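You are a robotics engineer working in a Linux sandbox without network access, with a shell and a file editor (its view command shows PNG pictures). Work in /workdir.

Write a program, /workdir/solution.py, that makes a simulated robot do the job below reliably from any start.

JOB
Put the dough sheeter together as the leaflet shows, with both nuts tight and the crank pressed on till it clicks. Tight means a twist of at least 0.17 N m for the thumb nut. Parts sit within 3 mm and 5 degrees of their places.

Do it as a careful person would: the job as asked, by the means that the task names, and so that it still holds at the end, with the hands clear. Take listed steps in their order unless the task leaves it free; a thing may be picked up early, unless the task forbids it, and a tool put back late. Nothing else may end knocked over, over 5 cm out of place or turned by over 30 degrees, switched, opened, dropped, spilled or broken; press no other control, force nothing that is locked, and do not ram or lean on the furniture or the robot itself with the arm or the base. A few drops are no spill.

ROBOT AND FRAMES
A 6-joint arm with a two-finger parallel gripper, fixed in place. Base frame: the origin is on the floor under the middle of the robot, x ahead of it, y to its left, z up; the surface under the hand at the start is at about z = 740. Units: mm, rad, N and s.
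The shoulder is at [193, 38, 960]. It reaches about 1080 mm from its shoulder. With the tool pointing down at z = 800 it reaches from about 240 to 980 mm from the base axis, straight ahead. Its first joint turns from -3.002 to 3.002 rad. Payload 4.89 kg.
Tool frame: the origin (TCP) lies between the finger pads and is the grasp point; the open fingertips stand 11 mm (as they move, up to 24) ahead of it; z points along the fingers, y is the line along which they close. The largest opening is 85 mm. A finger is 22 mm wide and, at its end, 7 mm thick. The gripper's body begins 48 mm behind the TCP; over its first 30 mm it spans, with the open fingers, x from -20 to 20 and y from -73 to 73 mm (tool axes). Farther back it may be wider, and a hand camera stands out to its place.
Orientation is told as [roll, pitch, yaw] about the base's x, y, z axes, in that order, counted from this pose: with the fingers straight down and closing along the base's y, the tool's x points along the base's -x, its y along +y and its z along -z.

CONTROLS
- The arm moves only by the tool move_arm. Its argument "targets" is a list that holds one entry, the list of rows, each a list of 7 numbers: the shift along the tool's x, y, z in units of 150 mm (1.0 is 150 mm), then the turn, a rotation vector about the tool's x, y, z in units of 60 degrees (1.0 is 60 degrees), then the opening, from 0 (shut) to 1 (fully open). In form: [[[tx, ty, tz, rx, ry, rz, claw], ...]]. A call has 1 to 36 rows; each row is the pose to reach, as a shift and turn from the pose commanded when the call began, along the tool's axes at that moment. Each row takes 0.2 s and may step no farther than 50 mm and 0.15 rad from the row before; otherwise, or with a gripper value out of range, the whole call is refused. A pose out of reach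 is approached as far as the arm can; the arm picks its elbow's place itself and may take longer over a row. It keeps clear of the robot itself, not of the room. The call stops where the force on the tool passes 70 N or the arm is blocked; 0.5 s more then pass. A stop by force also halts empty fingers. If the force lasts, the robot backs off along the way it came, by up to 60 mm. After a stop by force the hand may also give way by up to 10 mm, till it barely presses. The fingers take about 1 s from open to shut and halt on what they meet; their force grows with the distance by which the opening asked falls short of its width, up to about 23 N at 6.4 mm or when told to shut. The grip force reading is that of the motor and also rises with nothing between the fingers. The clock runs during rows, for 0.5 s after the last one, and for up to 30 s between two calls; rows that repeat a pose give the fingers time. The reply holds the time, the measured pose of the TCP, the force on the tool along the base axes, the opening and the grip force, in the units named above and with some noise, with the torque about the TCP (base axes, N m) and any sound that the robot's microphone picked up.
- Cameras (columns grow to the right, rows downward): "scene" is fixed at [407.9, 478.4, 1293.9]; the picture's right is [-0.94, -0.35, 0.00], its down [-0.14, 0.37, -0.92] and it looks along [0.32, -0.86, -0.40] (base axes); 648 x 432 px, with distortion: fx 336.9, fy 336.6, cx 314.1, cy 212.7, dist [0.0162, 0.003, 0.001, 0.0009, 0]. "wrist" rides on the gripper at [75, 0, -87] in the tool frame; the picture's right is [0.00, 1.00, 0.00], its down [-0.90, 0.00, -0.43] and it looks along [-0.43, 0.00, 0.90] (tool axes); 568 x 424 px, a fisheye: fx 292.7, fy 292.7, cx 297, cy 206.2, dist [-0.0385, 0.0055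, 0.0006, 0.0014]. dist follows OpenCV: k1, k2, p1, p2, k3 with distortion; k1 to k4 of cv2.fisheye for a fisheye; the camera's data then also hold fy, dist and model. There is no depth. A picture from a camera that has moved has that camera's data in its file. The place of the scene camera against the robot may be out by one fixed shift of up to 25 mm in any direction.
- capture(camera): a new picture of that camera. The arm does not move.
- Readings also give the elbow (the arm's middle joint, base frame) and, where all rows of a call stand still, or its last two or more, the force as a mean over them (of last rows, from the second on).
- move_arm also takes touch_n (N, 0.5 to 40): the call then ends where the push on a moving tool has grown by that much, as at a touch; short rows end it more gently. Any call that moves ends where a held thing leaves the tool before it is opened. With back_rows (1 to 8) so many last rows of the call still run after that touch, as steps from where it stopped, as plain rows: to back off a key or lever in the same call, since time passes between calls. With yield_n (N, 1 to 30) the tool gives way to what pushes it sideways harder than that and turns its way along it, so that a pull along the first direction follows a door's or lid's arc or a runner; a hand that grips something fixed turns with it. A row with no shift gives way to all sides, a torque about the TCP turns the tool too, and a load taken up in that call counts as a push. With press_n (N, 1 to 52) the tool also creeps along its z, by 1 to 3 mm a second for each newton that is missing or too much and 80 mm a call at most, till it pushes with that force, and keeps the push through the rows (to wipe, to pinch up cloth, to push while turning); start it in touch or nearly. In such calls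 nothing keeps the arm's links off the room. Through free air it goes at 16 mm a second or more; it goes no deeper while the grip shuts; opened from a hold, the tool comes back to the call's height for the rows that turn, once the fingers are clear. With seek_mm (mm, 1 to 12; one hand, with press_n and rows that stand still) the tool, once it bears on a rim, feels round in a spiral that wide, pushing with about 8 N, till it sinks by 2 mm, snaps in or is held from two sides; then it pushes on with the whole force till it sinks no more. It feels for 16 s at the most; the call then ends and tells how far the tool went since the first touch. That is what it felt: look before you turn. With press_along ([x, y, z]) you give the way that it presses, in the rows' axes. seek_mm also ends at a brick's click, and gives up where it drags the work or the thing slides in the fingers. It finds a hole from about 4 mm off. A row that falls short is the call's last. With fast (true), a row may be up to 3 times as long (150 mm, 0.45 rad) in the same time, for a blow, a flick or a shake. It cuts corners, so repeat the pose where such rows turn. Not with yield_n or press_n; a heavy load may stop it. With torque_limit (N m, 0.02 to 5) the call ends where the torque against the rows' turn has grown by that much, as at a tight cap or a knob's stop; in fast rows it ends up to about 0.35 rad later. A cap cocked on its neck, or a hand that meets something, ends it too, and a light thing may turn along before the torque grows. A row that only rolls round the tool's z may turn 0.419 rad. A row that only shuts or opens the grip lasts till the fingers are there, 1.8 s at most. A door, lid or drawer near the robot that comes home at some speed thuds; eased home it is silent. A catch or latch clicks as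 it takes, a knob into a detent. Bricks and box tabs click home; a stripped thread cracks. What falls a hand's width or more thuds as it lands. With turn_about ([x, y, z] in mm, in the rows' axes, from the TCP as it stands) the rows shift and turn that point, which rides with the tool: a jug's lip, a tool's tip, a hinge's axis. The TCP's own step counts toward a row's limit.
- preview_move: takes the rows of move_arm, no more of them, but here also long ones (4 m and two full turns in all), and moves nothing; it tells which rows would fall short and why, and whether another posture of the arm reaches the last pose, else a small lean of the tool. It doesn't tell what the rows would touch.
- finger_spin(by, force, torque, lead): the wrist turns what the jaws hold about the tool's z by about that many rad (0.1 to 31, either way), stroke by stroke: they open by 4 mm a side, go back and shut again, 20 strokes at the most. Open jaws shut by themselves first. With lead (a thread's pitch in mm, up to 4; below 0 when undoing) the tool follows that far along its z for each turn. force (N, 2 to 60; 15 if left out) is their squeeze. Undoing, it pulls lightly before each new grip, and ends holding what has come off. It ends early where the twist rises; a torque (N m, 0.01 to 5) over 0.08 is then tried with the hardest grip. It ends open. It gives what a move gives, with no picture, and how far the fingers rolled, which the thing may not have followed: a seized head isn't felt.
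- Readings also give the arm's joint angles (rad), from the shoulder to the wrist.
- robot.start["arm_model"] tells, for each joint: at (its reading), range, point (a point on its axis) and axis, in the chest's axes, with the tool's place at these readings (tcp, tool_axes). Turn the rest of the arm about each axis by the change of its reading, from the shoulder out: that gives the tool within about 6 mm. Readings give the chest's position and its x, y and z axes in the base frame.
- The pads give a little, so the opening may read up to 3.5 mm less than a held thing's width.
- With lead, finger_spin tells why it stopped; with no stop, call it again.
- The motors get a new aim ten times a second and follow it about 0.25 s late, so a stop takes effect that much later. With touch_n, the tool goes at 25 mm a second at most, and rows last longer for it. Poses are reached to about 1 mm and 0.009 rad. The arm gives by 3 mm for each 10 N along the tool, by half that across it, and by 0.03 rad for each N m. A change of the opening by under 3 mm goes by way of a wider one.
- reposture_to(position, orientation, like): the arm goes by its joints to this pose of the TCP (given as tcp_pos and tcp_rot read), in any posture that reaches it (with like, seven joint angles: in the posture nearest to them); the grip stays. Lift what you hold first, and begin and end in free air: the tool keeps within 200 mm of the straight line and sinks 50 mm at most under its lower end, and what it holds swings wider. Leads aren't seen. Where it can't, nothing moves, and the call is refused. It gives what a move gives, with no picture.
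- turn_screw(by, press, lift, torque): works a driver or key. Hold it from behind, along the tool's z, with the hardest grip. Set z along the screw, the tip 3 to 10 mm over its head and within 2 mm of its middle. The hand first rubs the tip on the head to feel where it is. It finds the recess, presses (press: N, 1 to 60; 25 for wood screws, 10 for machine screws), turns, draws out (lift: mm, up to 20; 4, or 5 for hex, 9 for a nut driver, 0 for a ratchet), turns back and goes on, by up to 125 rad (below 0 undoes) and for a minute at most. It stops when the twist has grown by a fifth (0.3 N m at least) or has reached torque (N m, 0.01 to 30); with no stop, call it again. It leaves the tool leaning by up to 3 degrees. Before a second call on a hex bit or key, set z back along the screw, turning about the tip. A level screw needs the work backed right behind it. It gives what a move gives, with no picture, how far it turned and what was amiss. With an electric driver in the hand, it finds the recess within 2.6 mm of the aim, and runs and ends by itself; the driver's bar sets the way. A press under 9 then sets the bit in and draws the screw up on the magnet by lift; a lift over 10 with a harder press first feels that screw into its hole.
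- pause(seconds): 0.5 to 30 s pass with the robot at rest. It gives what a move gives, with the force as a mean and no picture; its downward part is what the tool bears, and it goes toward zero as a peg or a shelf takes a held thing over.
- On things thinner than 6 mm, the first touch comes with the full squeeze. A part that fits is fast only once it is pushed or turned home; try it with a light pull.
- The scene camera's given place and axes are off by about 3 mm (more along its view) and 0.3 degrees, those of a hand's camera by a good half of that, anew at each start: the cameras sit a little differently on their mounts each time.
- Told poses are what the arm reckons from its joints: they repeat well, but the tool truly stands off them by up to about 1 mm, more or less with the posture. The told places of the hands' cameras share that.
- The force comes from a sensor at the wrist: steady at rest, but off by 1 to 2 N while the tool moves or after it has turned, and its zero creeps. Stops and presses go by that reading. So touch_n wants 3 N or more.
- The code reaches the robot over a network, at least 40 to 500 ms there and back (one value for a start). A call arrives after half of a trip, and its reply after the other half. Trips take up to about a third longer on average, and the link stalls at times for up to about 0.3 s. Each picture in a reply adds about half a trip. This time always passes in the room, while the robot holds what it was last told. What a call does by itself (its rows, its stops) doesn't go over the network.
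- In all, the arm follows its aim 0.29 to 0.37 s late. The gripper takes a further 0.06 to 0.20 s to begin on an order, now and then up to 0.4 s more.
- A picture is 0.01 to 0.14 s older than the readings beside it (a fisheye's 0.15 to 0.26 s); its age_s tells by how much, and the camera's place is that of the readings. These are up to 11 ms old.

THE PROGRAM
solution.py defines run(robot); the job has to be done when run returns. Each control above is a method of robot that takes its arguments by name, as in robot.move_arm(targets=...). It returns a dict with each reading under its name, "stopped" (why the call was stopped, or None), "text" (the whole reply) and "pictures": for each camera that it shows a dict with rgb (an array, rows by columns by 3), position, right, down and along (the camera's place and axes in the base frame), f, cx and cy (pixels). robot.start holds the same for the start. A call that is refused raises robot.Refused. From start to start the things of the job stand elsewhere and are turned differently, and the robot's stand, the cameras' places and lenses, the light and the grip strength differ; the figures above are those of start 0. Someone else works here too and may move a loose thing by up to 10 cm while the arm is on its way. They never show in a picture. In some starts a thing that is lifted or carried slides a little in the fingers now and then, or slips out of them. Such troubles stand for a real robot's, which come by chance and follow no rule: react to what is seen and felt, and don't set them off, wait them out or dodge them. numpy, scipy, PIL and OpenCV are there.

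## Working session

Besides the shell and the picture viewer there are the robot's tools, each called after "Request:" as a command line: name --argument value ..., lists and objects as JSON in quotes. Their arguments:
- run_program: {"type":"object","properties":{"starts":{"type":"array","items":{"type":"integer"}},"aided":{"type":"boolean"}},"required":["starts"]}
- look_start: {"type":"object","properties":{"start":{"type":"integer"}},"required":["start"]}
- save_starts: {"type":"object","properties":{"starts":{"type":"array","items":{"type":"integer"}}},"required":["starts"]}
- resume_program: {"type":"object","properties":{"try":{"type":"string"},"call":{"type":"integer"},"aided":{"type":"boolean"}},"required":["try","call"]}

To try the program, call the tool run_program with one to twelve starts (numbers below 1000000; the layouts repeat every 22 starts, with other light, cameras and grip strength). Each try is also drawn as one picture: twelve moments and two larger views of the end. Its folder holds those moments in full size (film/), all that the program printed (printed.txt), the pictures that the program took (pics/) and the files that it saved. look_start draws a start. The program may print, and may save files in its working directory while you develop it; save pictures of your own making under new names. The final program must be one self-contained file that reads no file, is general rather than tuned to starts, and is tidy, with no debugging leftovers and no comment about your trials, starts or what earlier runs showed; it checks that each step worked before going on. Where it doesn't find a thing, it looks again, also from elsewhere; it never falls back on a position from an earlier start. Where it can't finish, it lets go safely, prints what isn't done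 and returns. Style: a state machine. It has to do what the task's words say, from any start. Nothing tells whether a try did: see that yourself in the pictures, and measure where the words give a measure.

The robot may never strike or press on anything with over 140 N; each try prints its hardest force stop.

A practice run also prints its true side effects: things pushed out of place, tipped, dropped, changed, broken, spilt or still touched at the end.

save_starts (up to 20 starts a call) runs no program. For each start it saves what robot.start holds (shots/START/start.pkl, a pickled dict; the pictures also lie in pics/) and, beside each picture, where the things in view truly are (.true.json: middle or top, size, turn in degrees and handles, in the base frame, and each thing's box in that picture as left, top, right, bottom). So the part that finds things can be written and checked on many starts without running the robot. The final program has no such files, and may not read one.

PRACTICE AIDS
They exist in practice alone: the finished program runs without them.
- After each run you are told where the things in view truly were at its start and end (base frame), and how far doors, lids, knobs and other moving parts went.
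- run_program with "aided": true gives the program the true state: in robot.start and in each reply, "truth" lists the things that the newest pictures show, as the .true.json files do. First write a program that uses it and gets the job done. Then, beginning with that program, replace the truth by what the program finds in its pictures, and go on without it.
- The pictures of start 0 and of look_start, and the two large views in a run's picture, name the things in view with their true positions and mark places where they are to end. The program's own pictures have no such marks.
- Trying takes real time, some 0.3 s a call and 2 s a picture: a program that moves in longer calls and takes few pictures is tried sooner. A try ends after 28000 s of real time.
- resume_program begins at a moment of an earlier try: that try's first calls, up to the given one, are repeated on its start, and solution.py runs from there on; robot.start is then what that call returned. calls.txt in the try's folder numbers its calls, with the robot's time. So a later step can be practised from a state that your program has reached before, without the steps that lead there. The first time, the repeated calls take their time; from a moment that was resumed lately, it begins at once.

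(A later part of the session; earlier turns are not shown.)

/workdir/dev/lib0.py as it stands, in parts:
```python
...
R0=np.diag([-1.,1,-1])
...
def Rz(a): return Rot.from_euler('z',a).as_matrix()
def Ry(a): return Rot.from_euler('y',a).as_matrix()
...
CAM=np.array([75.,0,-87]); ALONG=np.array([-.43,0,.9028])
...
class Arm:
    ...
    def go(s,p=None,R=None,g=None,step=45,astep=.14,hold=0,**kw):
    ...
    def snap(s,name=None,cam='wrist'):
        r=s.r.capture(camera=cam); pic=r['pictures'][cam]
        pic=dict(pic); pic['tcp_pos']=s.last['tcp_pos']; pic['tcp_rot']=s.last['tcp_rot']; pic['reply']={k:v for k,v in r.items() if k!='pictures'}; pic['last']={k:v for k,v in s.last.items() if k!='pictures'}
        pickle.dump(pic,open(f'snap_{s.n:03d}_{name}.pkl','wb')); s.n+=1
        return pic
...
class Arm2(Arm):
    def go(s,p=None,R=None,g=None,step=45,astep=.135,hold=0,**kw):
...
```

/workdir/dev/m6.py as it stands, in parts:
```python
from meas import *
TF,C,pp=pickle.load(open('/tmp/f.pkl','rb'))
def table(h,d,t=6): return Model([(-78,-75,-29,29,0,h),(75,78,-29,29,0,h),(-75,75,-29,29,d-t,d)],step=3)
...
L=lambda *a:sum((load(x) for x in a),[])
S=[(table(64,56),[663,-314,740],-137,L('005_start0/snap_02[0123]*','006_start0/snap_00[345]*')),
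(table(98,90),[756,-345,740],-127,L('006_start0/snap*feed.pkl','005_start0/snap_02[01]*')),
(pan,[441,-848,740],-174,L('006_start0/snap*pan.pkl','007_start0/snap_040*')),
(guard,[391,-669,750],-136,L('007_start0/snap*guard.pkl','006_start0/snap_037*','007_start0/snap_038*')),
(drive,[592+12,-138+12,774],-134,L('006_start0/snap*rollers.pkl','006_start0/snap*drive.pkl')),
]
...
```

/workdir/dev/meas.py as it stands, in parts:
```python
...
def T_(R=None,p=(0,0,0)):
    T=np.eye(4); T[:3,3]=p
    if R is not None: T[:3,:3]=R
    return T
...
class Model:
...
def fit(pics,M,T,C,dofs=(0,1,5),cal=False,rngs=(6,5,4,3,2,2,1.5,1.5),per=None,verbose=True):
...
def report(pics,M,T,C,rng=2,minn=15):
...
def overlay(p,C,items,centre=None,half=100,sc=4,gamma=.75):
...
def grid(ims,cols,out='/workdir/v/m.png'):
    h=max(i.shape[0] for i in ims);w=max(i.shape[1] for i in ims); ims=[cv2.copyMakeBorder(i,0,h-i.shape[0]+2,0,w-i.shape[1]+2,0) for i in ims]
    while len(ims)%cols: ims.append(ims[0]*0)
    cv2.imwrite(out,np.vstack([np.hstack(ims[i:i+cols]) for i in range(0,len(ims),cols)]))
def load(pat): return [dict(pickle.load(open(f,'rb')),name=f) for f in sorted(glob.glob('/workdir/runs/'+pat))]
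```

View /workdir/v/m2.png

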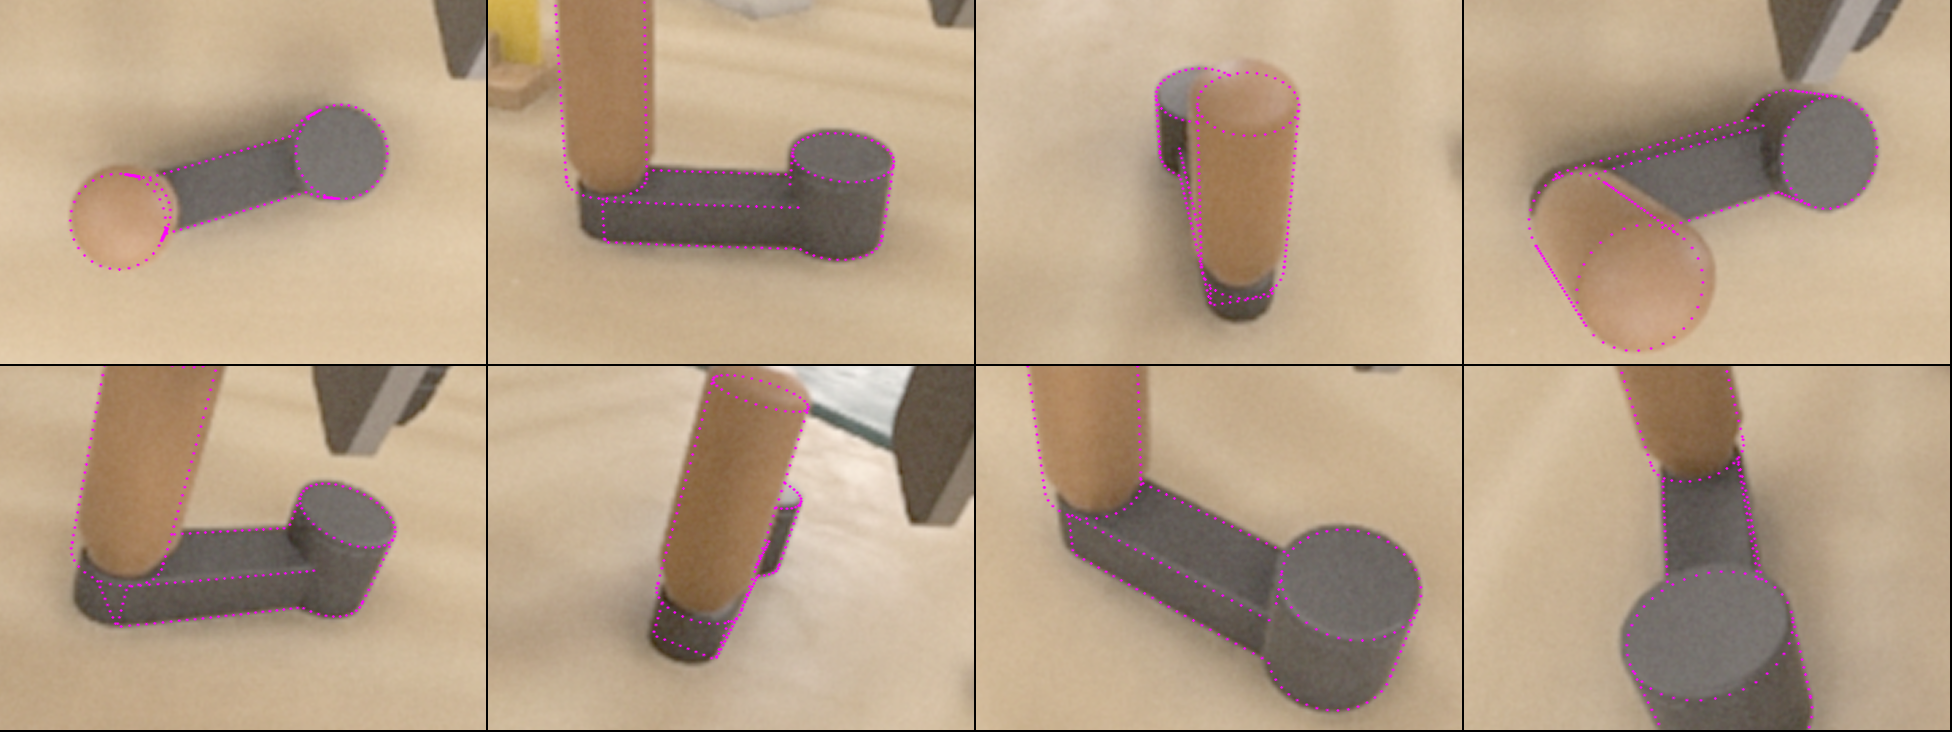

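```bash
cd /workdir/dev && cat > m7.py <<'E'
from meas import *
TF,C,pp=pickle.load(open('/tmp/f.pkl','rb'))
print(TF)
L=lambda *a:sum((load(x) for x in a),[])
def table(h,d,t=8): return Model([(-78,-75,-29,29,0,h),(75,78,-29,29,0,h),(-75,75,-29,29,d-t,d)],step=3)
guard=Model([(-92,92,-1.5,1.5,0,30),(-25,25,-6,6,26,52)],step=3)
drive=Model([],cyls=[((-85,0,0),(85,0,0),20),((-116,0,0),(-85,0,0),6),((85,0,0),(150,0,0),6)],step=3)
ims=[]
S=[(table(64,52),[663,-314,740],-137,L('006_start0/snap*table.pkl','005_start0/snap_02[0123]*','006_start0/snap_00[345]*')),
(table(98,86),[756,-345,740],-127,L('006_start0/snap*feed.pkl','005_start0/snap_02[01]*')),
(guard,[391,-669,750],-136,L('007_start0/snap*guard.pkl','006_start0/snap_03[57]*','007_start0/snap_038*')),
(drive,[592+12,-138+12,774],-134,L('006_start0/snap*rollers.pkl','006_start0/snap*drive.pkl')),
]
for M,c,yw,q in S:
    T,_,q=fit(q,M,T_(Rz(np.radians(yw)),c),C,dofs=(0,1,5),per=.3,rngs=(4,3,2,2))
    report(q,M,T,C,4,45)
    ims+=[overlay(p,C,[(M,T)],half=150,sc=1.65) for p in q[:4]]
grid(ims,4)
E
python m7.py | cut -c1-130
```

```text
[[  -0.71    0.71   -0.    494.9 ]
 [  -0.71   -0.71   -0.   -444.58]
 [  -0.     -0.      1.    740.95]
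 [   0.      0.      0.      1.  ]]
pose [ 663.15 -313.26  740.  ] [   0.      0.   -137.25] med res [0.63 1.22 1.23 0.36 0.51 0.43 0.26 0.36 0.37 0.25]
shifts [[ 0.02  0.12 -0.05 -0.08 -0.28  0.27  0.13 -0.09 -0.04  0.01]
 [ 0.02  0.02  0.06  0.09 -0.02 -0.57 -0.21 -0.07  0.38  0.3 ]
 [-0.01  0.01 -0.    0.26  0.26  0.76  0.36  0.06  0.34  0.3 ]]
[-78. -29.  64.]->[-78.  29.  64.]                 n=  98 views= 7 shift [ 1.62 -0.   -1.1 ] res 0.60
[-75. -29.  64.]->[-75.  29.  64.]                 n= 100 views= 7 shift [ 0.25 -0.   -0.09] res 0.27
[-78. -29.   0.]->[-78. -29.  64.]                 n=  64 views= 6 shift [-0.03  0.36 -0.  ] res 0.33
[-75. -29.   0.]->[-75. -29.  64.]                 n=  54 views= 8 shift [-0.95  0.12  0.  ] res 0.22
[ 78. -29.   0.]->[78. 29.  0.]                    n=  62 views= 5 shift [-0.11  0.   -0.1 ] res 0.54
[ 75. -29.  64.]->[75. 29. 64.]                    n= 138 views=10 shift [ 2.87 -0.   -0.3 ] res 0.25
[ 78. -29.  64.]->[78. 29. 64.]                    n= 133 views=10 shift [-0.07  0.   -0.24] res 0.22
[ 75. -29.   0.]->[ 75. -29.  64.]                 n=  61 views= 7 shift [ 2.24 -0.03 -0.  ] res 0.50
[ 78. -29.   0.]->[ 78. -29.  64.]                 n= 128 views= 8 shift [-0.57  0.08 -0.  ] res 0.27
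[78. 29.  0.]->[78. 29. 64.]                       n=  67 views= 4 shift [-0.62  3.72  0.  ] res 0.33
[-75. -29.  44.]->[ 75. -29.  44.]                 n= 183 views= 5 shift [-0.    0.29 -0.3 ] res 0.17
[-75. -29.  52.]->[ 75. -29.  52.]                 n= 401 views=10 shift [ 0.    0.21 -0.64] res 0.21
[-75.  29.  44.]->[75. 29. 44.]                    n=  50 views= 1 shift [-0.   -3.32  1.61] res 0.06
[-75.  29.  52.]->[75. 29. 52.]                    n= 360 views=10 shift [-0.   -0.36 -0.05] res 0.17
[-75. -29.  52.]->[-75.  29.  52.]                 n=  96 views= 6 shift [ 2.28 -0.    1.17] res 0.38
[ 75. -29.  52.]->[75. 29. 52.]                    n=  81 views= 5 shift [0.22 0.   0.24] res 1.64
pose [ 756.33 -344.69  740.  ] [   0.      0.   -127.28] med res [0.57 0.24 0.41 0.29 0.49]
shifts [[ 0.15 -0.13  0.28  0.09 -0.39]
 [-0.06  0.26  0.12 -0.01 -0.31]
 [ 0.44  0.67  0.42  0.24  0.37]]
[-78. -29.  98.]->[-78.  29.  98.]                 n=  58 views= 4 shift [-0.23 -0.   -0.42] res 0.18
[-75. -29.  98.]->[-75.  29.  98.]                 n=  57 views= 4 shift [ 0.31 -0.   -0.13] res 0.38
[-78. -29.   0.]->[-78. -29.  98.]                 n=  95 views= 3 shift [0.01 0.38 0.01] res 0.24
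[-78.  29.   0.]->[-78.  29.  98.]                 n=  55 views= 2 shift [ 0.11 -0.23  0.  ] res 0.12
[-75. -29.   0.]->[-75. -29.  98.]                 n=  90 views= 4 shift [-1.32  0.36  0.  ] res 0.30
[ 75. -29.  98.]->[75. 29. 98.]                    n=  77 views= 5 shift [ 2.17 -0.01 -1.36] res 1.24
[ 78. -29.  98.]->[78. 29. 98.]                    n=  77 views= 5 shift [ 0.05 -0.   -0.22] res 0.11
[ 75. -29.   0.]->[ 75. -29.  98.]                 n= 114 views= 4 shift [2.85 0.35 0.  ] res 0.22
[75. 29.  0.]->[75. 29. 98.]                       n=  52 views= 4 shift [-0.28 -0.43 -0.  ] res 0.09
[ 78. -29.   0.]->[ 78. -29.  98.]                 n= 159 views= 5 shift [-0.07  0.34  0.  ] res 0.15
[-75. -29.  78.]->[ 75. -29.  78.]                 n= 155 views= 4 shift [-0.    0.24 -0.12] res 0.25
[-75. -29.  86.]->[ 75. -29.  86.]                 n= 203 views= 5 shift [ 0.01 -0.13 -0.04] res 0.44
[-75.  29.  78.]->[75. 29. 78.]                    n=  50 views= 1 shift [-0.   -0.29  0.02] res 0.55
[-75.  29.  86.]->[75. 29. 86.]                    n= 209 views= 5 shift [-0.   -0.33 -0.05] res 0.25
[ 75. -29.  86.]->[75. 29. 86.]                    n=  67 views= 4 shift [-0.63 -0.    0.03] res 0.21
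pose [ 391.18 -668.46  750.  ] [   0.      0.   -136.18] med res [0.57 1.13 0.38 0.25 0.65]
shifts [[-0.14  0.13 -0.06  0.05  0.02]
 [ 0.14 -0.05  0.14 -0.01 -0.22]
 [ 0.01  0.23  0.17  0.05  0.16]]
[-92.   -1.5   0. ]->[92.  -1.5  0. ]              n=  71 views= 3 shift [ 0.    0.23 -0.37] res 0.20
[-92.   -1.5  30. ]->[92.  -1.5 30. ]              n= 145 views= 5 shift [ 0.   -0.75 -0.7 ] res 0.18
[-92.    1.5   0. ]->[92.   1.5  0. ]              n=  76 views= 2 shift [-0.    0.05  0.14] res 0.06
[-92.    1.5  30. ]->[92.   1.5 30. ]              n= 145 views= 5 shift [ 0.01 -0.04 -0.39] res 0.27
[-25.  -6.  52.]->[25. -6. 52.]                    n=  54 views= 5 shift [ 0.   -0.24 -1.03] res 0.16
[-25.   6.  52.]->[25.  6. 52.]                    n=  56 views= 5 shift [ 0.01 -0.51 -0.58] res 0.20
pose [ 604.39 -125.67  774.  ] [   0.      0.   -134.13] med res [0.98 0.91 0.77 0.75 1.17 0.91]
shifts [[ 0.01 -0.07  0.05  0.01  0.01 -0.01]
 [ 0.07  0.06 -0.09 -0.08  0.01  0.02]
 [-0.04 -0.11 -0.01  0.09  0.03  0.04]]
ring (-85, 0, 0) r20                               n=  59 views= 3 shift [-0.9   1.2   0.6  -1.04] res 0.41
ring (85, 0, 0) r20                                n= 136 views= 6 shift [-0.22 -2.57 -0.24 -0.35] res 0.62
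side ((-85, 0, 0), (85, 0, 0), 20)                 n= 436 views= 6 shift [ 0.   -0.3  -0.37 -0.17] res 1.34
side ((85, 0, 0), (150, 0, 0), 6)                  n= 163 views= 6 shift [-0.   -0.54 -0.67  0.66] res 1.18
```

View /workdir/v/m.png

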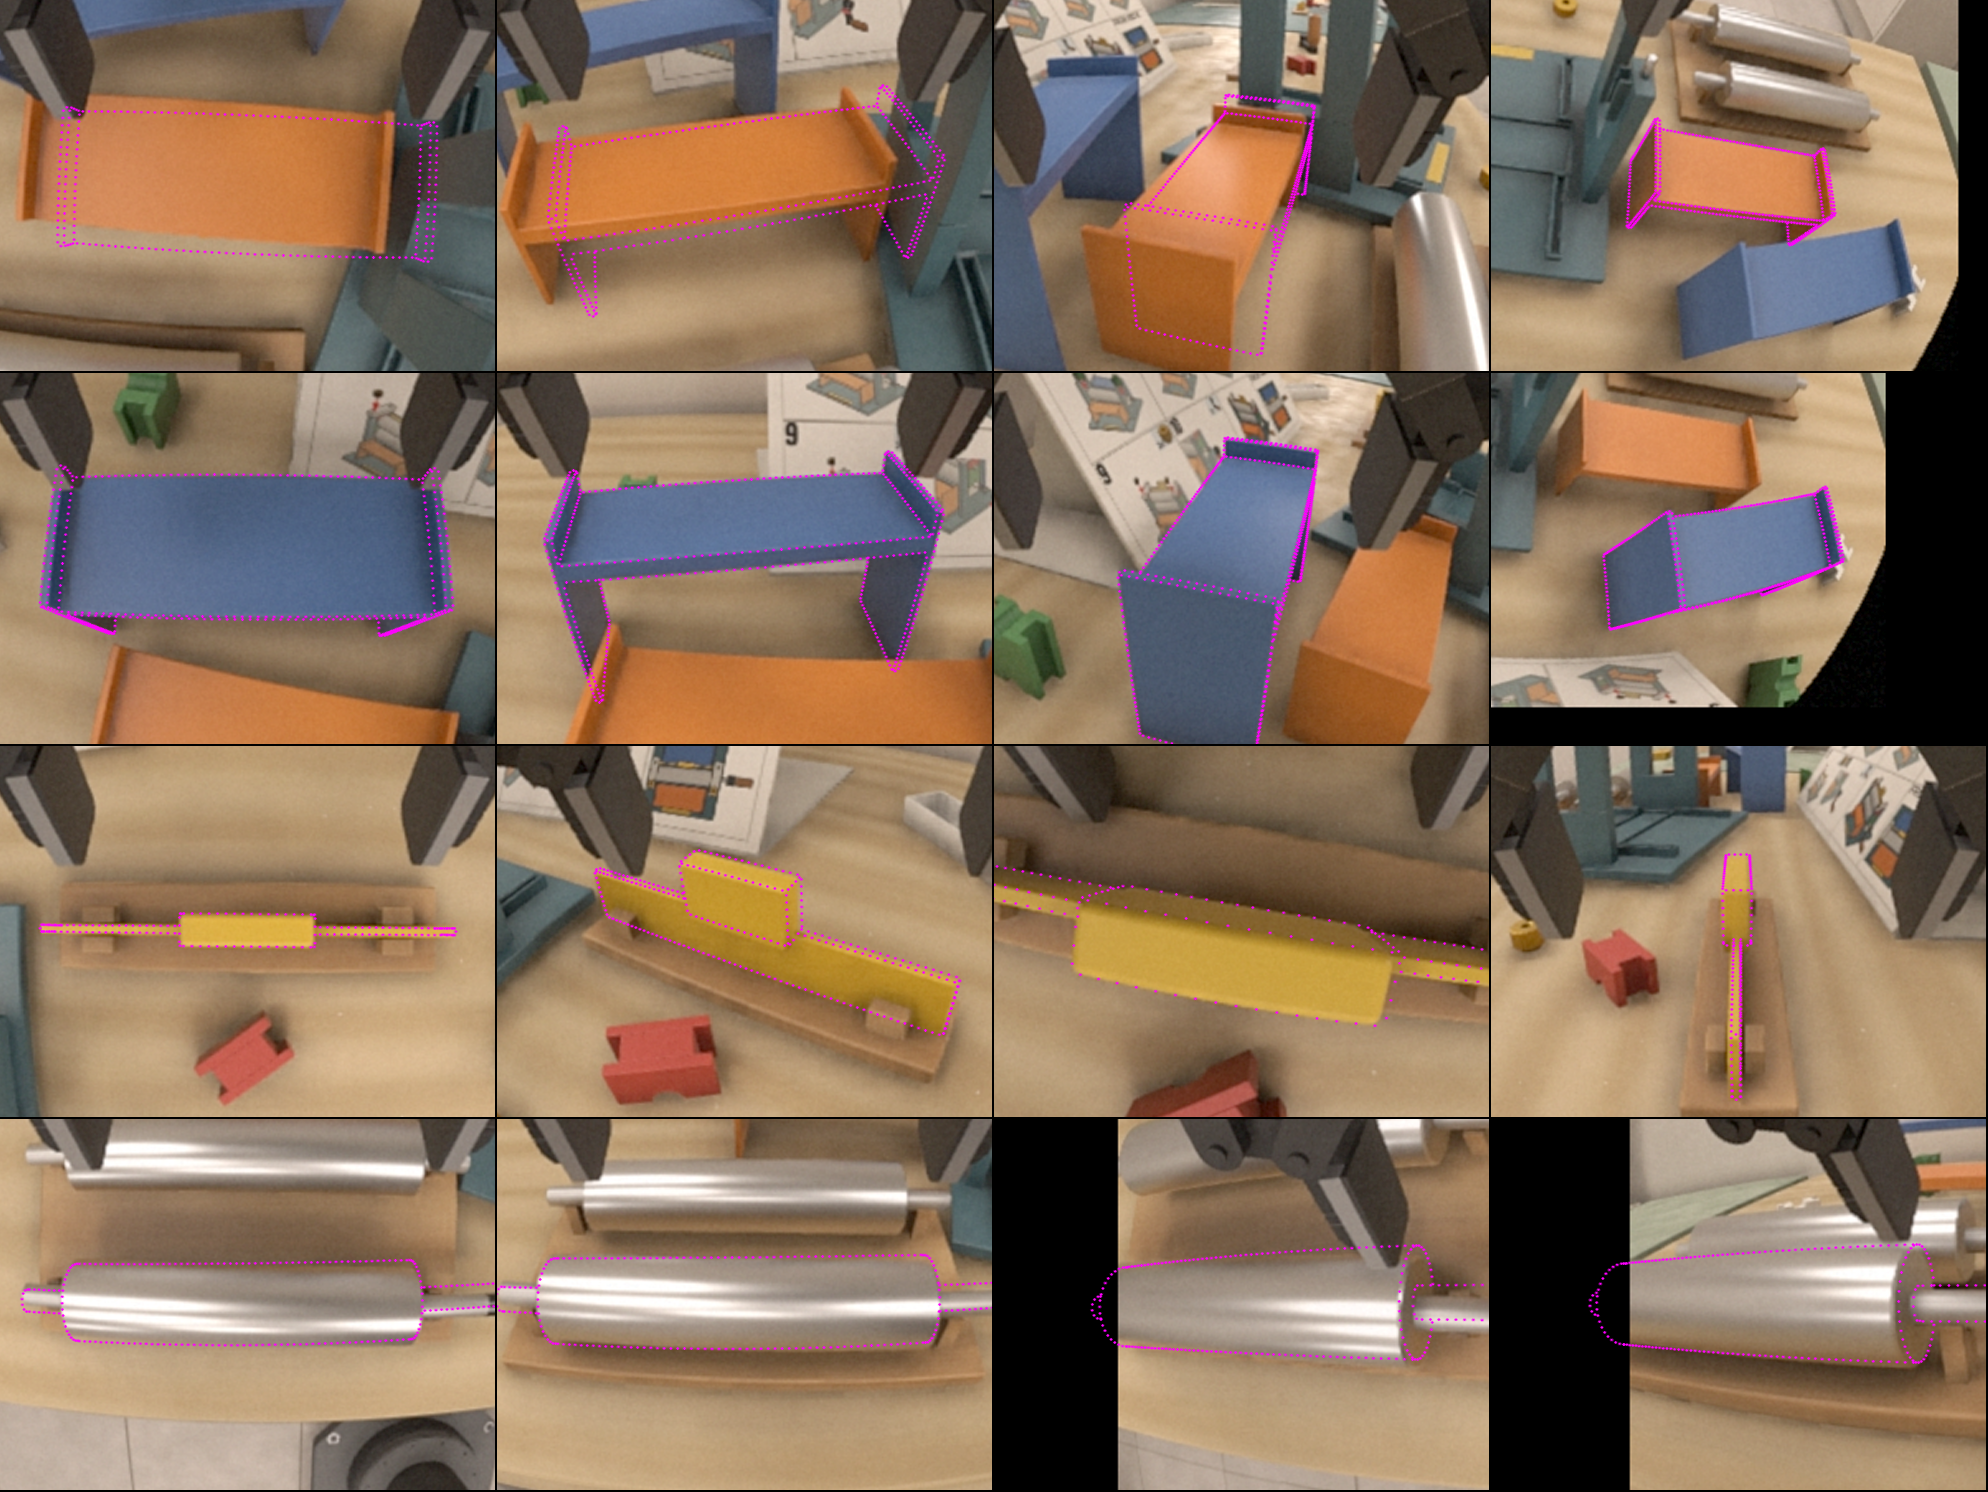

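```bash
cd /workdir && cat dev/lib0.py > solution.py && cat >> solution.py <<'E'
def run(robot):
    a=Arm2(robot)
    a.go([a.p[0],a.p[1],max(a.p[2],1070)])
    views=[(az,620,620) for az in(-14,-35,-56,-77)]+[(az,850,1000) for az in(-77,-56,-35,-14)]
    for az,r,rt in views:
        az=np.radians(az); R=Rz(az)@Ry(-np.radians(25.5)-np.arctan2(rt-r,420))@R0
        p=np.array([r*np.cos(az),r*np.sin(az),1170])-R@CAM
        res=a.go(p,R,hold=2)
        if res['stopped']: print('STOP',res['stopped'])
        a.snap('survey')
E
```

```text
(no output)
```

Request:
run_program --starts '[0,1,2,3,4,5,6,7,8,9,10,11]'

```text
start 0: the program ran to its end; ended at 24 s after 17 calls; force stops 0; side effects: none; picture: runs/008_start0/film.png
truly, at the start (base frame, mm): feed table middle [756.0, -345.0, 789.0], turned -127.0 degrees; take-off table middle [663.0, -314.0, 772.0], turned -137.0 degrees; flour pan middle [441.0, -848.0, 751.0], turned -174.0 degrees; bed block middle [878.0, -218.0, 751.0], turned -4.0 degrees; bed block middle [271.0, -442.0, 751.0], turned 109.0 degrees; gap block middle [878.0, -363.0, 761.0], turned 41.0 degrees; gap block middle [223.0, -497.0, 761.0], turned -96.0 degrees; top block middle [350.0, -623.0, 750.0], turned 172.0 degrees; top block middle [152.0, -543.0, 750.0], turned -11.0 degrees; plain roller middle [656.0, -180.0, 774.0], turned -44.0 degrees; drive roller middle [592.0, -138.0, 774.0], turned -34.0 degrees; finger guard middle [391.0, -669.0, 776.0], turned -136.0 degrees; cap bar middle [166.0, -607.0, 746.0], turned 131.0 degrees; cap bar middle [109.0, -691.0, 746.0], turned 59.0 degrees; thumb nut middle [430.0, -279.0, 748.0], turned -2.0 degrees; thumb nut middle [332.0, -542.0, 748.0],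 turned -139.0 degrees
truly, at the end (base frame, mm): feed table middle [756.0, -345.0, 789.0], turned -127.0 degrees; take-off table middle [663.0, -314.0, 772.0], turned -137.0 degrees; flour pan middle [441.0, -848.0, 751.0], turned -174.0 degrees; bed block middle [878.0, -218.0, 751.0], turned -4.0 degrees; bed block middle [271.0, -442.0, 751.0], turned 109.0 degrees; gap block middle [878.0, -363.0, 761.0], turned 41.0 degrees; gap block middle [223.0, -497.0, 761.0], turned -96.0 degrees; top block middle [350.0, -623.0, 750.0], turned 172.0 degrees; top block middle [152.0, -543.0, 750.0], turned -11.0 degrees; plain roller middle [656.0, -180.0, 774.0], turned -44.0 degrees; drive roller middle [592.0, -138.0, 774.0], turned -34.0 degrees; finger guard middle [391.0, -669.0, 776.0], turned -136.0 degrees; cap bar middle [166.0, -607.0, 746.0], turned 131.0 degrees; cap bar middle [109.0, -691.0, 746.0], turned 59.0 degrees; thumb nut middle [430.0, -279.0, 748.0], turned -2.0 degrees; thumb nut middle [332.0, -542.0, 748.0], turned -139.0 degrees

start 1: the program ran to its end; ended at 23 s after 17 calls; force stops 0; side effects: none; picture: runs/008_start1/film.png
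truly, at the start (base frame, mm): feed table middle [788.0, -372.0, 789.0], turned 121.0 degrees; take-off table middle [645.0, -275.0, 772.0], turned -135.0 degrees; flour pan middle [338.0, -623.0, 751.0], turned -130.0 degrees; bed block middle [861.0, -164.0, 751.0], turned -46.0 degrees; bed block middle [164.0, -670.0, 751.0], turned -59.0 degrees; gap block middle [869.0, -301.0, 761.0], turned -7.0 degrees; gap block middle [436.0, -828.0, 761.0], turned -75.0 degrees; top block middle [200.0, -489.0, 750.0], turned -157.0 degrees; top block middle [465.0, -735.0, 750.0], turned -170.0 degrees; plain roller middle [662.0, -136.0, 774.0], turned -43.0 degrees; drive roller middle [597.0, -95.0, 774.0], turned -33.0 degrees; finger guard middle [389.0, -707.0, 776.0], turned -135.0 degrees; cap bar middle [315.0, -524.0, 746.0], turned -161.0 degrees; cap bar middle [303.0, -799.0, 746.0], turned 45.0 degrees; thumb nut middle [241.0, -538.0, 748.0], turned 165.0 degrees; thumb nut middle [167.0, -599.0, 748.0], turned -66.0 degrees
truly, at the end (base frame, mm): feed table middle [788.0, -372.0, 789.0], turned 121.0 degrees; take-off table middle [645.0, -275.0, 772.0], turned -135.0 degrees; flour pan middle [338.0, -623.0, 751.0], turned -130.0 degrees; bed block middle [861.0, -164.0, 751.0], turned -46.0 degrees; bed block middle [164.0, -670.0, 751.0], turned -59.0 degrees; gap block middle [869.0, -301.0, 761.0], turned -7.0 degrees; gap block middle [436.0, -828.0, 761.0], turned -75.0 degrees; top block middle [200.0, -489.0, 750.0], turned -157.0 degrees; top block middle [465.0, -735.0, 750.0], turned -170.0 degrees; plain roller middle [662.0, -136.0, 774.0], turned -43.0 degrees; drive roller middle [597.0, -95.0, 774.0], turned -33.0 degrees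; finger guard middle [389.0, -707.0, 776.0], turned -135.0 degrees; cap bar middle [315.0, -524.0, 746.0], turned -161.0 degrees; cap bar middle [303.0, -799.0, 746.0], turned 45.0 degrees; thumb nut middle [241.0, -538.0, 748.0], turned 165.0 degrees; thumb nut middle [167.0, -599.0, 748.0], turned -66.0 degrees

start 2: the program ran to its end; ended at 24 s after 17 calls; force stops 0; side effects: none; picture: runs/008_start2/film.png
truly, at the start (base frame, mm): feed table middle [777.0, -595.0, 789.0], turned 159.0 degrees; take-off table middle [692.0, -469.0, 772.0], turned -125.0 degrees; flour pan middle [268.0, -851.0, 751.0], turned 49.0 degrees; bed block middle [850.0, -364.0, 751.0], turned -33.0 degrees; bed block middle [289.0, -671.0, 751.0], turned -153.0 degrees; gap block middle [816.0, -511.0, 761.0], turned 50.0 degrees; gap block middle [337.0, -725.0, 761.0], turned 15.0 degrees; top block middle [348.0, -524.0, 750.0], turned 19.0 degrees; top block middle [116.0, -910.0, 750.0], turned -125.0 degrees; plain roller middle [593.0, -365.0, 774.0], turned -47.0 degrees; drive roller middle [531.0, -320.0, 774.0], turned -37.0 degrees; finger guard middle [367.0, -904.0, 776.0], turned -131.0 degrees; cap bar middle [156.0, -692.0, 746.0], turned 110.0 degrees; cap bar middle [167.0, -819.0, 746.0], turned -47.0 degrees; thumb nut middle [643.0, -674.0, 748.0], turned 46.0 degrees; thumb nut middle [535.0, -748.0, 748.0], turned 86.0 degrees
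truly, at the end (base frame, mm): feed table middle [777.0, -595.0, 789.0], turned 159.0 degrees; take-off table middle [692.0, -469.0, 772.0], turned -125.0 degrees; flour pan middle [268.0, -851.0, 751.0], turned 49.0 degrees; bed block middle [850.0, -364.0, 751.0], turned -33.0 degrees; bed block middle [289.0, -671.0, 751.0], turned -153.0 degrees; gap block middle [816.0, -511.0, 761.0], turned 50.0 degrees; gap block middle [337.0, -725.0, 761.0], turned 15.0 degrees; top block middle [348.0, -524.0, 750.0], turned 19.0 degrees; top block middle [116.0, -910.0, 750.0], turned -125.0 degrees; plain roller middle [593.0, -365.0, 774.0], turned -47.0 degrees; drive roller middle [531.0, -320.0, 774.0], turned -37.0 degrees; finger guard middle [367.0, -904.0, 776.0], turned -131.0 degrees; cap bar middle [156.0, -692.0, 746.0], turned 110.0 degrees; cap bar middle [167.0, -819.0, 746.0], turned -47.0 degrees; thumb nut middle [643.0, -674.0, 748.0], turned 46.0 degrees; thumb nut middle [535.0, -748.0, 748.0], turned 86.0 degrees

start 3: the program ran to its end; ended at 28 s after 17 calls; force stops 0; side effects: none; picture: runs/008_start3/film.png
truly, at the start (base frame, mm): feed table middle [707.0, -425.0, 789.0], turned -48.0 degrees; take-off table middle [614.0, -516.0, 772.0], turned 51.0 degrees; flour pan middle [199.0, -746.0, 751.0], turned -136.0 degrees; bed block middle [546.0, -433.0, 751.0], turned -37.0 degrees; bed block middle [446.0, -638.0, 751.0], turned 107.0 degrees; gap block middle [740.0, -331.0, 761.0], turned -149.0 degrees; gap block middle [356.0, -806.0, 761.0], turned -123.0 degrees; top block middle [62.0, -849.0, 750.0], turned -94.0 degrees; top block middle [37.0, -739.0, 750.0], turned -73.0 degrees; plain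 roller middle [560.0, -267.0, 774.0], turned -62.0 degrees; drive roller middle [511.0, -207.0, 774.0], turned -52.0 degrees; finger guard middle [234.0, -799.0, 776.0], turned -137.0 degrees; cap bar middle [133.0, -520.0, 746.0], turned -125.0 degrees; cap bar middle [91.0, -653.0, 746.0], turned -110.0 degrees; thumb nut middle [236.0, -375.0, 748.0], turned 79.0 degrees; thumb nut middle [169.0, -607.0, 748.0], turned 170.0 degrees
truly, at the end (base frame, mm): feed table middle [707.0, -425.0, 789.0], turned -48.0 degrees; take-off table middle [614.0, -516.0, 772.0], turned 51.0 degrees; flour pan middle [199.0, -746.0, 751.0], turned -136.0 degrees; bed block middle [546.0, -433.0, 751.0], turned -37.0 degrees; bed block middle [446.0, -638.0, 751.0], turned 107.0 degrees; gap block middle [740.0, -331.0, 761.0], turned -149.0 degrees; gap block middle [356.0, -806.0, 761.0], turned -123.0 degrees; top block middle [62.0, -849.0, 750.0], turned -94.0 degrees; top block middle [37.0, -739.0, 750.0], turned -73.0 degrees; plain roller middle [560.0, -267.0, 774.0], turned -62.0 degrees; drive roller middle [511.0, -207.0, 774.0], turned -52.0 degrees; finger guard middle [234.0, -799.0, 776.0], turned -137.0 degrees; cap bar middle [133.0, -520.0, 746.0], turned -125.0 degrees; cap bar middle [91.0, -653.0, 746.0], turned -110.0 degrees; thumb nut middle [236.0, -375.0, 748.0], turned 79.0 degrees; thumb nut middle [169.0, -607.0, 748.0], turned 170.0 degrees

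start 4: the program ran to its end; ended at 25 s after 17 calls; force stops 0; side effects: none; picture: runs/008_start4/film.png
truly, at the start (base frame, mm): feed table middle [703.0, -513.0, 789.0], turned -47.0 degrees; take-off table middle [616.0, -413.0, 772.0], turned -133.0 degrees; flour pan middle [247.0, -775.0, 751.0], turned -135.0 degrees; bed block middle [797.0, -404.0, 751.0], turned -130.0 degrees; bed block middle [482.0, -772.0, 751.0], turned 169.0 degrees; gap block middle [527.0, -707.0, 761.0], turned 152.0 degrees; gap block middle [101.0, -638.0, 761.0], turned -51.0 degrees; top block middle [121.0, -885.0, 750.0], turned -6.0 degrees; top block middle [151.0, -725.0, 750.0], turned 167.0 degrees; plain roller middle [563.0, -310.0, 774.0], turned -47.0 degrees; drive roller middle [501.0, -265.0, 774.0], turned -37.0 degrees; finger guard middle [254.0, -867.0, 776.0], turned -143.0 degrees; cap bar middle [225.0, -659.0, 746.0], turned -147.0 degrees; cap bar middle [324.0, -958.0, 746.0], turned 145.0 degrees; thumb nut middle [148.0, -600.0, 748.0], turned -145.0 degrees; thumb nut middle [260.0, -544.0, 748.0], turned -59.0 degrees
truly, at the end (base frame, mm): feed table middle [703.0, -513.0, 789.0], turned -47.0 degrees; take-off table middle [616.0, -413.0, 772.0], turned -133.0 degrees; flour pan middle [247.0, -775.0, 751.0], turned -135.0 degrees; bed block middle [797.0, -404.0, 751.0], turned -130.0 degrees; bed block middle [482.0, -772.0, 751.0], turned 169.0 degrees; gap block middle [527.0, -707.0, 761.0], turned 152.0 degrees; gap block middle [101.0, -638.0, 761.0], turned -51.0 degrees; top block middle [121.0, -885.0, 750.0], turned -6.0 degrees; top block middle [151.0, -725.0, 750.0], turned 167.0 degrees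; plain roller middle [563.0, -310.0, 774.0], turned -47.0 degrees; drive roller middle [501.0, -265.0, 774.0], turned -37.0 degrees; finger guard middle [254.0, -867.0, 776.0], turned -143.0 degrees; cap bar middle [225.0, -659.0, 746.0], turned -147.0 degrees; cap bar middle [324.0, -958.0, 746.0], turned 145.0 degrees; thumb nut middle [148.0, -600.0, 748.0], turned -145.0 degrees; thumb nut middle [260.0, -544.0, 748.0], turned -59.0 degrees

start 5: the program ran to its end; ended at 31 s after 17 calls; force stops 0; side effects: none; picture: runs/008_start5/film.png
truly, at the start (base frame, mm): feed table middle [874.0, -367.0, 789.0], turned -131.0 degrees; take-off table middle [762.0, -337.0, 772.0], turned 43.0 degrees; flour pan middle [410.0, -717.0, 751.0], turned -122.0 degrees; bed block middle [778.0, -461.0, 751.0], turned -2.0 degrees; bed block middle [398.0, -449.0, 751.0], turned -121.0 degrees; gap block middle [1042.0, -355.0, 761.0], turned -123.0 degrees; gap block middle [639.0, -701.0, 761.0], turned -106.0 degrees; top block middle [361.0, -578.0, 750.0], turned 21.0 degrees; top block middle [539.0, -892.0, 750.0], turned 14.0 degrees; plain roller middle [715.0, -264.0, 774.0], turned -48.0 degrees; drive roller middle [654.0, -218.0, 774.0], turned -38.0 degrees; finger guard middle [454.0, -790.0, 776.0], turned -140.0 degrees; cap bar middle [143.0, -697.0, 746.0], turned 3.0 degrees; cap bar middle [320.0, -673.0, 746.0], turned 124.0 degrees; thumb nut middle [695.0, -604.0, 748.0], turned -6.0 degrees; thumb nut middle [257.0, -531.0, 748.0], turned -159.0 degrees
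truly, at the end (base frame, mm): feed table middle [874.0, -367.0, 789.0], turned -131.0 degrees; take-off table middle [762.0, -337.0, 772.0], turned 43.0 degrees; flour pan middle [410.0, -717.0, 751.0], turned -122.0 degrees; bed block middle [778.0, -461.0, 751.0], turned -2.0 degrees; bed block middle [398.0, -449.0, 751.0], turned -121.0 degrees; gap block middle [1042.0, -355.0, 761.0], turned -123.0 degrees; gap block middle [639.0, -701.0, 761.0], turned -106.0 degrees; top block middle [361.0, -578.0, 750.0], turned 21.0 degrees; top block middle [539.0, -892.0, 750.0], turned 14.0 degrees; plain roller middle [715.0, -264.0, 774.0], turned -48.0 degrees; drive roller middle [654.0, -218.0, 774.0], turned -38.0 degrees; finger guard middle [454.0, -790.0, 776.0], turned -140.0 degrees; cap bar middle [143.0, -697.0, 746.0], turned 3.0 degrees; cap bar middle [320.0, -673.0, 746.0], turned 124.0 degrees; thumb nut middle [695.0, -604.0, 748.0], turned -6.0 degrees; thumb nut middle [257.0, -531.0, 748.0], turned -159.0 degrees

start 6: the program ran to its end; ended at 25 s after 17 calls; force stops 0; side effects: none; picture: runs/008_start6/film.png
truly, at the start (base frame, mm): feed table middle [561.0, -608.0, 789.0], turned -141.0 degrees; take-off table middle [644.0, -383.0, 772.0], turned -21.0 degrees; flour pan middle [258.0, -705.0, 751.0], turned -131.0 degrees; bed block middle [768.0, -289.0, 751.0], turned 135.0 degrees; bed block middle [426.0, -785.0, 751.0], turned 119.0 degrees; gap block middle [788.0, -440.0, 761.0], turned -42.0 degrees; gap block middle [327.0, -361.0, 761.0], turned 164.0 degrees; top block middle [121.0, -792.0, 750.0], turned -61.0 degrees; top block middle [39.0, -807.0, 750.0], turned -24.0 degrees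; plain roller middle [583.0, -228.0, 774.0], turned -44.0 degrees; drive roller middle [518.0, -186.0, 774.0], turned -34.0 degrees; finger guard middle [318.0, -778.0, 776.0], turned -135.0 degrees; cap bar middle [191.0, -477.0, 746.0], turned 116.0 degrees; cap bar middle [151.0, -664.0, 746.0], turned 66.0 degrees; thumb nut middle [177.0, -587.0, 748.0], turned -27.0 degrees; thumb nut middle [433.0, -710.0, 748.0], turned -41.0 degrees
truly, at the end (base frame, mm): feed table middle [561.0, -608.0, 789.0], turned -141.0 degrees; take-off table middle [644.0, -383.0, 772.0], turned -21.0 degrees; flour pan middle [258.0, -705.0, 751.0], turned -131.0 degrees; bed block middle [768.0, -289.0, 751.0], turned 135.0 degrees; bed block middle [426.0, -785.0, 751.0], turned 119.0 degrees; gap block middle [788.0, -440.0, 761.0], turned -42.0 degrees; gap block middle [327.0, -361.0, 761.0], turned 164.0 degrees; top block middle [121.0, -792.0, 750.0], turned -61.0 degrees; top block middle [39.0, -807.0, 750.0], turned -24.0 degrees; plain roller middle [583.0, -228.0, 774.0], turned -44.0 degrees; drive roller middle [518.0, -186.0, 774.0], turned -34.0 degrees; finger guard middle [318.0, -778.0, 776.0], turned -135.0 degrees; cap bar middle [191.0, -477.0, 746.0], turned 116.0 degrees; cap bar middle [151.0, -664.0, 746.0], turned 66.0 degrees; thumb nut middle [177.0, -587.0, 748.0], turned -27.0 degrees; thumb nut middle [433.0, -710.0, 748.0], turned -41.0 degrees

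start 7: the program ran to its end; ended at 23 s after 17 calls; force stops 0; side effects: none; picture: runs/008_start7/film.png
truly, at the start (base frame, mm): feed table middle [785.0, -329.0, 789.0], turned -120.0 degrees; take-off table middle [627.0, -247.0, 772.0], turned -134.0 degrees; flour pan middle [448.0, -671.0, 751.0], turned 46.0 degrees; bed block middle [800.0, -144.0, 751.0], turned 47.0 degrees; bed block middle [309.0, -299.0, 751.0], turned -77.0 degrees; gap block middle [666.0, -463.0, 761.0], turned -1.0 degrees; gap block middle [226.0, -669.0, 761.0], turned 114.0 degrees; top block middle [147.0, -720.0, 750.0], turned -44.0 degrees; top block middle [-17.0, -667.0, 750.0], turned 100.0 degrees; plain roller middle [589.0, -167.0, 774.0], turned -47.0 degrees; drive roller middle [527.0, -122.0, 774.0], turned -37.0 degrees; finger guard middle [327.0, -704.0, 776.0], turned -134.0 degrees; cap bar middle [284.0, -610.0, 746.0], turned 34.0 degrees; cap bar middle [187.0, -493.0, 746.0], turned -79.0 degrees; thumb nut middle [138.0, -443.0, 748.0], turned 2.0 degrees; thumb nut middle [240.0, -384.0, 748.0], turned -135.0 degrees
truly, at the end (base frame, mm): feed table middle [785.0, -329.0, 789.0], turned -120.0 degrees; take-off table middle [627.0, -247.0, 772.0], turned -134.0 degrees; flour pan middle [448.0, -671.0, 751.0], turned 46.0 degrees; bed block middle [800.0, -144.0, 751.0], turned 47.0 degrees; bed block middle [309.0, -299.0, 751.0], turned -77.0 degrees; gap block middle [666.0, -463.0, 761.0], turned -1.0 degrees; gap block middle [226.0, -669.0, 761.0], turned 114.0 degrees; top block middle [147.0, -720.0, 750.0], turned -44.0 degrees; top block middle [-17.0, -667.0, 750.0], turned 100.0 degrees; plain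 roller middle [589.0, -167.0, 774.0], turned -47.0 degrees; drive roller middle [527.0, -122.0, 774.0], turned -37.0 degrees; finger guard middle [327.0, -704.0, 776.0], turned -134.0 degrees; cap bar middle [284.0, -610.0, 746.0], turned 34.0 degrees; cap bar middle [187.0, -493.0, 746.0], turned -79.0 degrees; thumb nut middle [138.0, -443.0, 748.0], turned 2.0 degrees; thumb nut middle [240.0, -384.0, 748.0], turned -135.0 degrees

start 8: the program ran to its end; ended at 27 s after 17 calls; force stops 0; side effects: none; picture: runs/008_start8/film.png
truly, at the start (base frame, mm): feed table middle [614.0, -571.0, 789.0], turned -116.0 degrees; take-off table middle [780.0, -412.0, 772.0], turned -77.0 degrees; flour pan middle [310.0, -704.0, 751.0], turned -127.0 degrees; bed block middle [732.0, -257.0, 751.0], turned -170.0 degrees; bed block middle [189.0, -704.0, 751.0], turned -45.0 degrees; gap block middle [767.0, -186.0, 761.0], turned -20.0 degrees; gap block middle [501.0, -667.0, 761.0], turned 136.0 degrees; top block middle [237.0, -660.0, 750.0], turned -115.0 degrees; top block middle [283.0, -621.0, 750.0], turned 53.0 degrees; plain roller middle [605.0, -226.0, 774.0], turned -42.0 degrees; drive roller middle [539.0, -186.0, 774.0], turned -32.0 degrees; finger guard middle [399.0, -756.0, 776.0], turned -143.0 degrees; cap bar middle [205.0, -576.0, 746.0], turned 155.0 degrees; cap bar middle [316.0, -395.0, 746.0], turned 148.0 degrees; thumb nut middle [396.0, -309.0, 748.0], turned -139.0 degrees; thumb nut middle [110.0, -566.0, 748.0], turned 70.0 degrees
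truly, at the end (base frame, mm): feed table middle [614.0, -571.0, 789.0], turned -116.0 degrees; take-off table middle [780.0, -412.0, 772.0], turned -77.0 degrees; flour pan middle [310.0, -704.0, 751.0], turned -127.0 degrees; bed block middle [732.0, -257.0, 751.0], turned -170.0 degrees; bed block middle [189.0, -704.0, 751.0], turned -45.0 degrees; gap block middle [767.0, -186.0, 761.0], turned -20.0 degrees; gap block middle [501.0, -667.0, 761.0], turned 136.0 degrees; top block middle [237.0, -660.0, 750.0], turned -115.0 degrees; top block middle [283.0, -621.0, 750.0], turned 53.0 degrees; plain roller middle [605.0, -226.0, 774.0], turned -42.0 degrees; drive roller middle [539.0, -186.0, 774.0], turned -32.0 degrees; finger guard middle [399.0, -756.0, 776.0], turned -143.0 degrees; cap bar middle [205.0, -576.0, 746.0], turned 155.0 degrees; cap bar middle [316.0, -395.0, 746.0], turned 148.0 degrees; thumb nut middle [396.0, -309.0, 748.0], turned -139.0 degrees; thumb nut middle [110.0, -566.0, 748.0], turned 70.0 degrees

start 9: the program ran to its end; ended at 24 s after 17 calls; force stops 0; side effects: none; picture: runs/008_start9/film.png
truly, at the start (base frame, mm): feed table middle [786.0, -493.0, 789.0], turned 73.0 degrees; take-off table middle [710.0, -375.0, 772.0], turned -134.0 degrees; flour pan middle [371.0, -751.0, 751.0], turned -135.0 degrees; bed block middle [903.0, -351.0, 751.0], turned -166.0 degrees; bed block middle [217.0, -703.0, 751.0], turned -114.0 degrees; gap block middle [823.0, -363.0, 761.0], turned -134.0 degrees; gap block middle [296.0, -864.0, 761.0], turned 138.0 degrees; top block middle [665.0, -685.0, 750.0], turned 12.0 degrees; top block middle [284.0, -723.0, 750.0], turned -69.0 degrees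; plain roller middle [678.0, -272.0, 774.0], turned -46.0 degrees; drive roller middle [614.0, -228.0, 774.0], turned -35.0 degrees; finger guard middle [511.0, -799.0, 776.0], turned -130.0 degrees; cap bar middle [415.0, -422.0, 746.0], turned 137.0 degrees; cap bar middle [354.0, -658.0, 746.0], turned 163.0 degrees; thumb nut middle [555.0, -368.0, 748.0], turned 125.0 degrees; thumb nut middle [702.0, -601.0, 748.0], turned -84.0 degrees
truly, at the end (base frame, mm): feed table middle [786.0, -493.0, 789.0], turned 73.0 degrees; take-off table middle [710.0, -375.0, 772.0], turned -134.0 degrees; flour pan middle [371.0, -751.0, 751.0], turned -135.0 degrees; bed block middle [903.0, -351.0, 751.0], turned -166.0 degrees; bed block middle [217.0, -703.0, 751.0], turned -114.0 degrees; gap block middle [823.0, -363.0, 761.0], turned -134.0 degrees; gap block middle [296.0, -864.0, 761.0], turned 138.0 degrees; top block middle [665.0, -685.0, 750.0], turned 12.0 degrees; top block middle [284.0, -723.0, 750.0], turned -69.0 degrees; plain roller middle [678.0, -272.0, 774.0], turned -46.0 degrees; drive roller middle [614.0, -228.0, 774.0], turned -35.0 degrees; finger guard middle [511.0, -799.0, 776.0], turned -130.0 degrees; cap bar middle [415.0, -422.0, 746.0], turned 137.0 degrees; cap bar middle [354.0, -658.0, 746.0], turned 163.0 degrees; thumb nut middle [555.0, -368.0, 748.0], turned 125.0 degrees; thumb nut middle [702.0, -601.0, 748.0], turned -84.0 degrees

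start 10: the program ran to its end; ended at 24 s after 17 calls; force stops 0; side effects: none; picture: runs/008_start10/film.png
truly, at the start (base frame, mm): feed table middle [745.0, -533.0, 789.0], turned -26.0 degrees; take-off table middle [651.0, -432.0, 772.0], turned 52.0 degrees; flour pan middle [349.0, -803.0, 751.0], turned -135.0 degrees; bed block middle [799.0, -318.0, 751.0], turned -36.0 degrees; bed block middle [535.0, -777.0, 751.0], turned 108.0 degrees; gap block middle [895.0, -438.0, 761.0], turned -129.0 degrees; gap block middle [158.0, -633.0, 761.0], turned -41.0 degrees; top block middle [233.0, -880.0, 750.0], turned 73.0 degrees; top block middle [447.0, -883.0, 750.0], turned 24.0 degrees; plain roller middle [619.0, -325.0, 774.0], turned -38.0 degrees; drive roller middle [550.0, -291.0, 774.0], turned -28.0 degrees; finger guard middle [391.0, -845.0, 776.0], turned -133.0 degrees; cap bar middle [288.0, -615.0, 746.0], turned -106.0 degrees; cap bar middle [208.0, -689.0, 746.0], turned -101.0 degrees; thumb nut middle [640.0, -726.0, 748.0], turned 33.0 degrees; thumb nut middle [397.0, -433.0, 748.0], turned -91.0 degrees
truly, at the end (base frame, mm): feed table middle [745.0, -533.0, 789.0], turned -26.0 degrees; take-off table middle [651.0, -432.0, 772.0], turned 52.0 degrees; flour pan middle [349.0, -803.0, 751.0], turned -135.0 degrees; bed block middle [799.0, -318.0, 751.0], turned -36.0 degrees; bed block middle [535.0, -777.0, 751.0], turned 108.0 degrees; gap block middle [895.0, -438.0, 761.0], turned -129.0 degrees; gap block middle [158.0, -633.0, 761.0], turned -41.0 degrees; top block middle [233.0, -880.0, 750.0], turned 73.0 degrees; top block middle [447.0, -883.0, 750.0], turned 24.0 degrees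; plain roller middle [619.0, -325.0, 774.0], turned -38.0 degrees; drive roller middle [550.0, -291.0, 774.0], turned -28.0 degrees; finger guard middle [391.0, -845.0, 776.0], turned -133.0 degrees; cap bar middle [288.0, -615.0, 746.0], turned -106.0 degrees; cap bar middle [208.0, -689.0, 746.0], turned -101.0 degrees; thumb nut middle [640.0, -726.0, 748.0], turned 33.0 degrees; thumb nut middle [397.0, -433.0, 748.0], turned -91.0 degrees

start 11: the program ran to its end; ended at 23 s after 17 calls; force stops 0; side effects: none; picture: runs/008_start11/film.png
truly, at the start (base frame, mm): feed table middle [785.0, -511.0, 789.0], turned 36.0 degrees; take-off table middle [702.0, -401.0, 772.0], turned 68.0 degrees; flour pan middle [246.0, -812.0, 751.0], turned -119.0 degrees; bed block middle [796.0, -271.0, 751.0], turned -85.0 degrees; bed block middle [241.0, -714.0, 751.0], turned -34.0 degrees; gap block middle [677.0, -578.0, 761.0], turned -105.0 degrees; gap block middle [115.0, -905.0, 761.0], turned 12.0 degrees; top block middle [452.0, -823.0, 750.0], turned 73.0 degrees; top block middle [156.0, -631.0, 750.0], turned 27.0 degrees; plain roller middle [555.0, -319.0, 774.0], turned -40.0 degrees; drive roller middle [487.0, -282.0, 774.0], turned -29.0 degrees; finger guard middle [318.0, -849.0, 776.0], turned -135.0 degrees; cap bar middle [219.0, -657.0, 746.0], turned -48.0 degrees; cap bar middle [336.0, -449.0, 746.0], turned -19.0 degrees; thumb nut middle [114.0, -659.0, 748.0], turned -19.0 degrees; thumb nut middle [182.0, -568.0, 748.0], turned -2.0 degrees
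truly, at the end (base frame, mm): feed table middle [785.0, -511.0, 789.0], turned 36.0 degrees; take-off table middle [702.0, -401.0, 772.0], turned 68.0 degrees; flour pan middle [246.0, -812.0, 751.0], turned -119.0 degrees; bed block middle [796.0, -271.0, 751.0], turned -85.0 degrees; bed block middle [241.0, -714.0, 751.0], turned -34.0 degrees; gap block middle [677.0, -578.0, 761.0], turned -105.0 degrees; gap block middle [115.0, -905.0, 761.0], turned 12.0 degrees; top block middle [452.0, -823.0, 750.0], turned 73.0 degrees; top block middle [156.0, -631.0, 750.0], turned 27.0 degrees; plain roller middle [555.0, -319.0, 774.0], turned -40.0 degrees; drive roller middle [487.0, -282.0, 774.0], turned -29.0 degrees; finger guard middle [318.0, -849.0, 776.0], turned -135.0 degrees; cap bar middle [219.0, -657.0, 746.0], turned -48.0 degrees; cap bar middle [336.0, -449.0, 746.0], turned -19.0 degrees; thumb nut middle [114.0, -659.0, 748.0], turned -19.0 degrees; thumb nut middle [182.0, -568.0, 748.0], turned -2.0 degrees
```

```bash
ls /workdir/runs; ls /workdir/runs/*start11
```

```text
002_start1
004_start0
005_start0
006_start0
007_start0
008_start0
008_start1
008_start10
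008_start11
008_start2
008_start3
008_start4
008_start5
008_start6
008_start7
008_start8
008_start9
calls.txt
film
film.png
pics
printed.txt
snap_000_survey.pkl
snap_001_survey.pkl
snap_002_survey.pkl
snap_003_survey.pkl
snap_004_survey.pkl
snap_005_survey.pkl
snap_006_survey.pkl
snap_007_survey.pkl
solution.py
```

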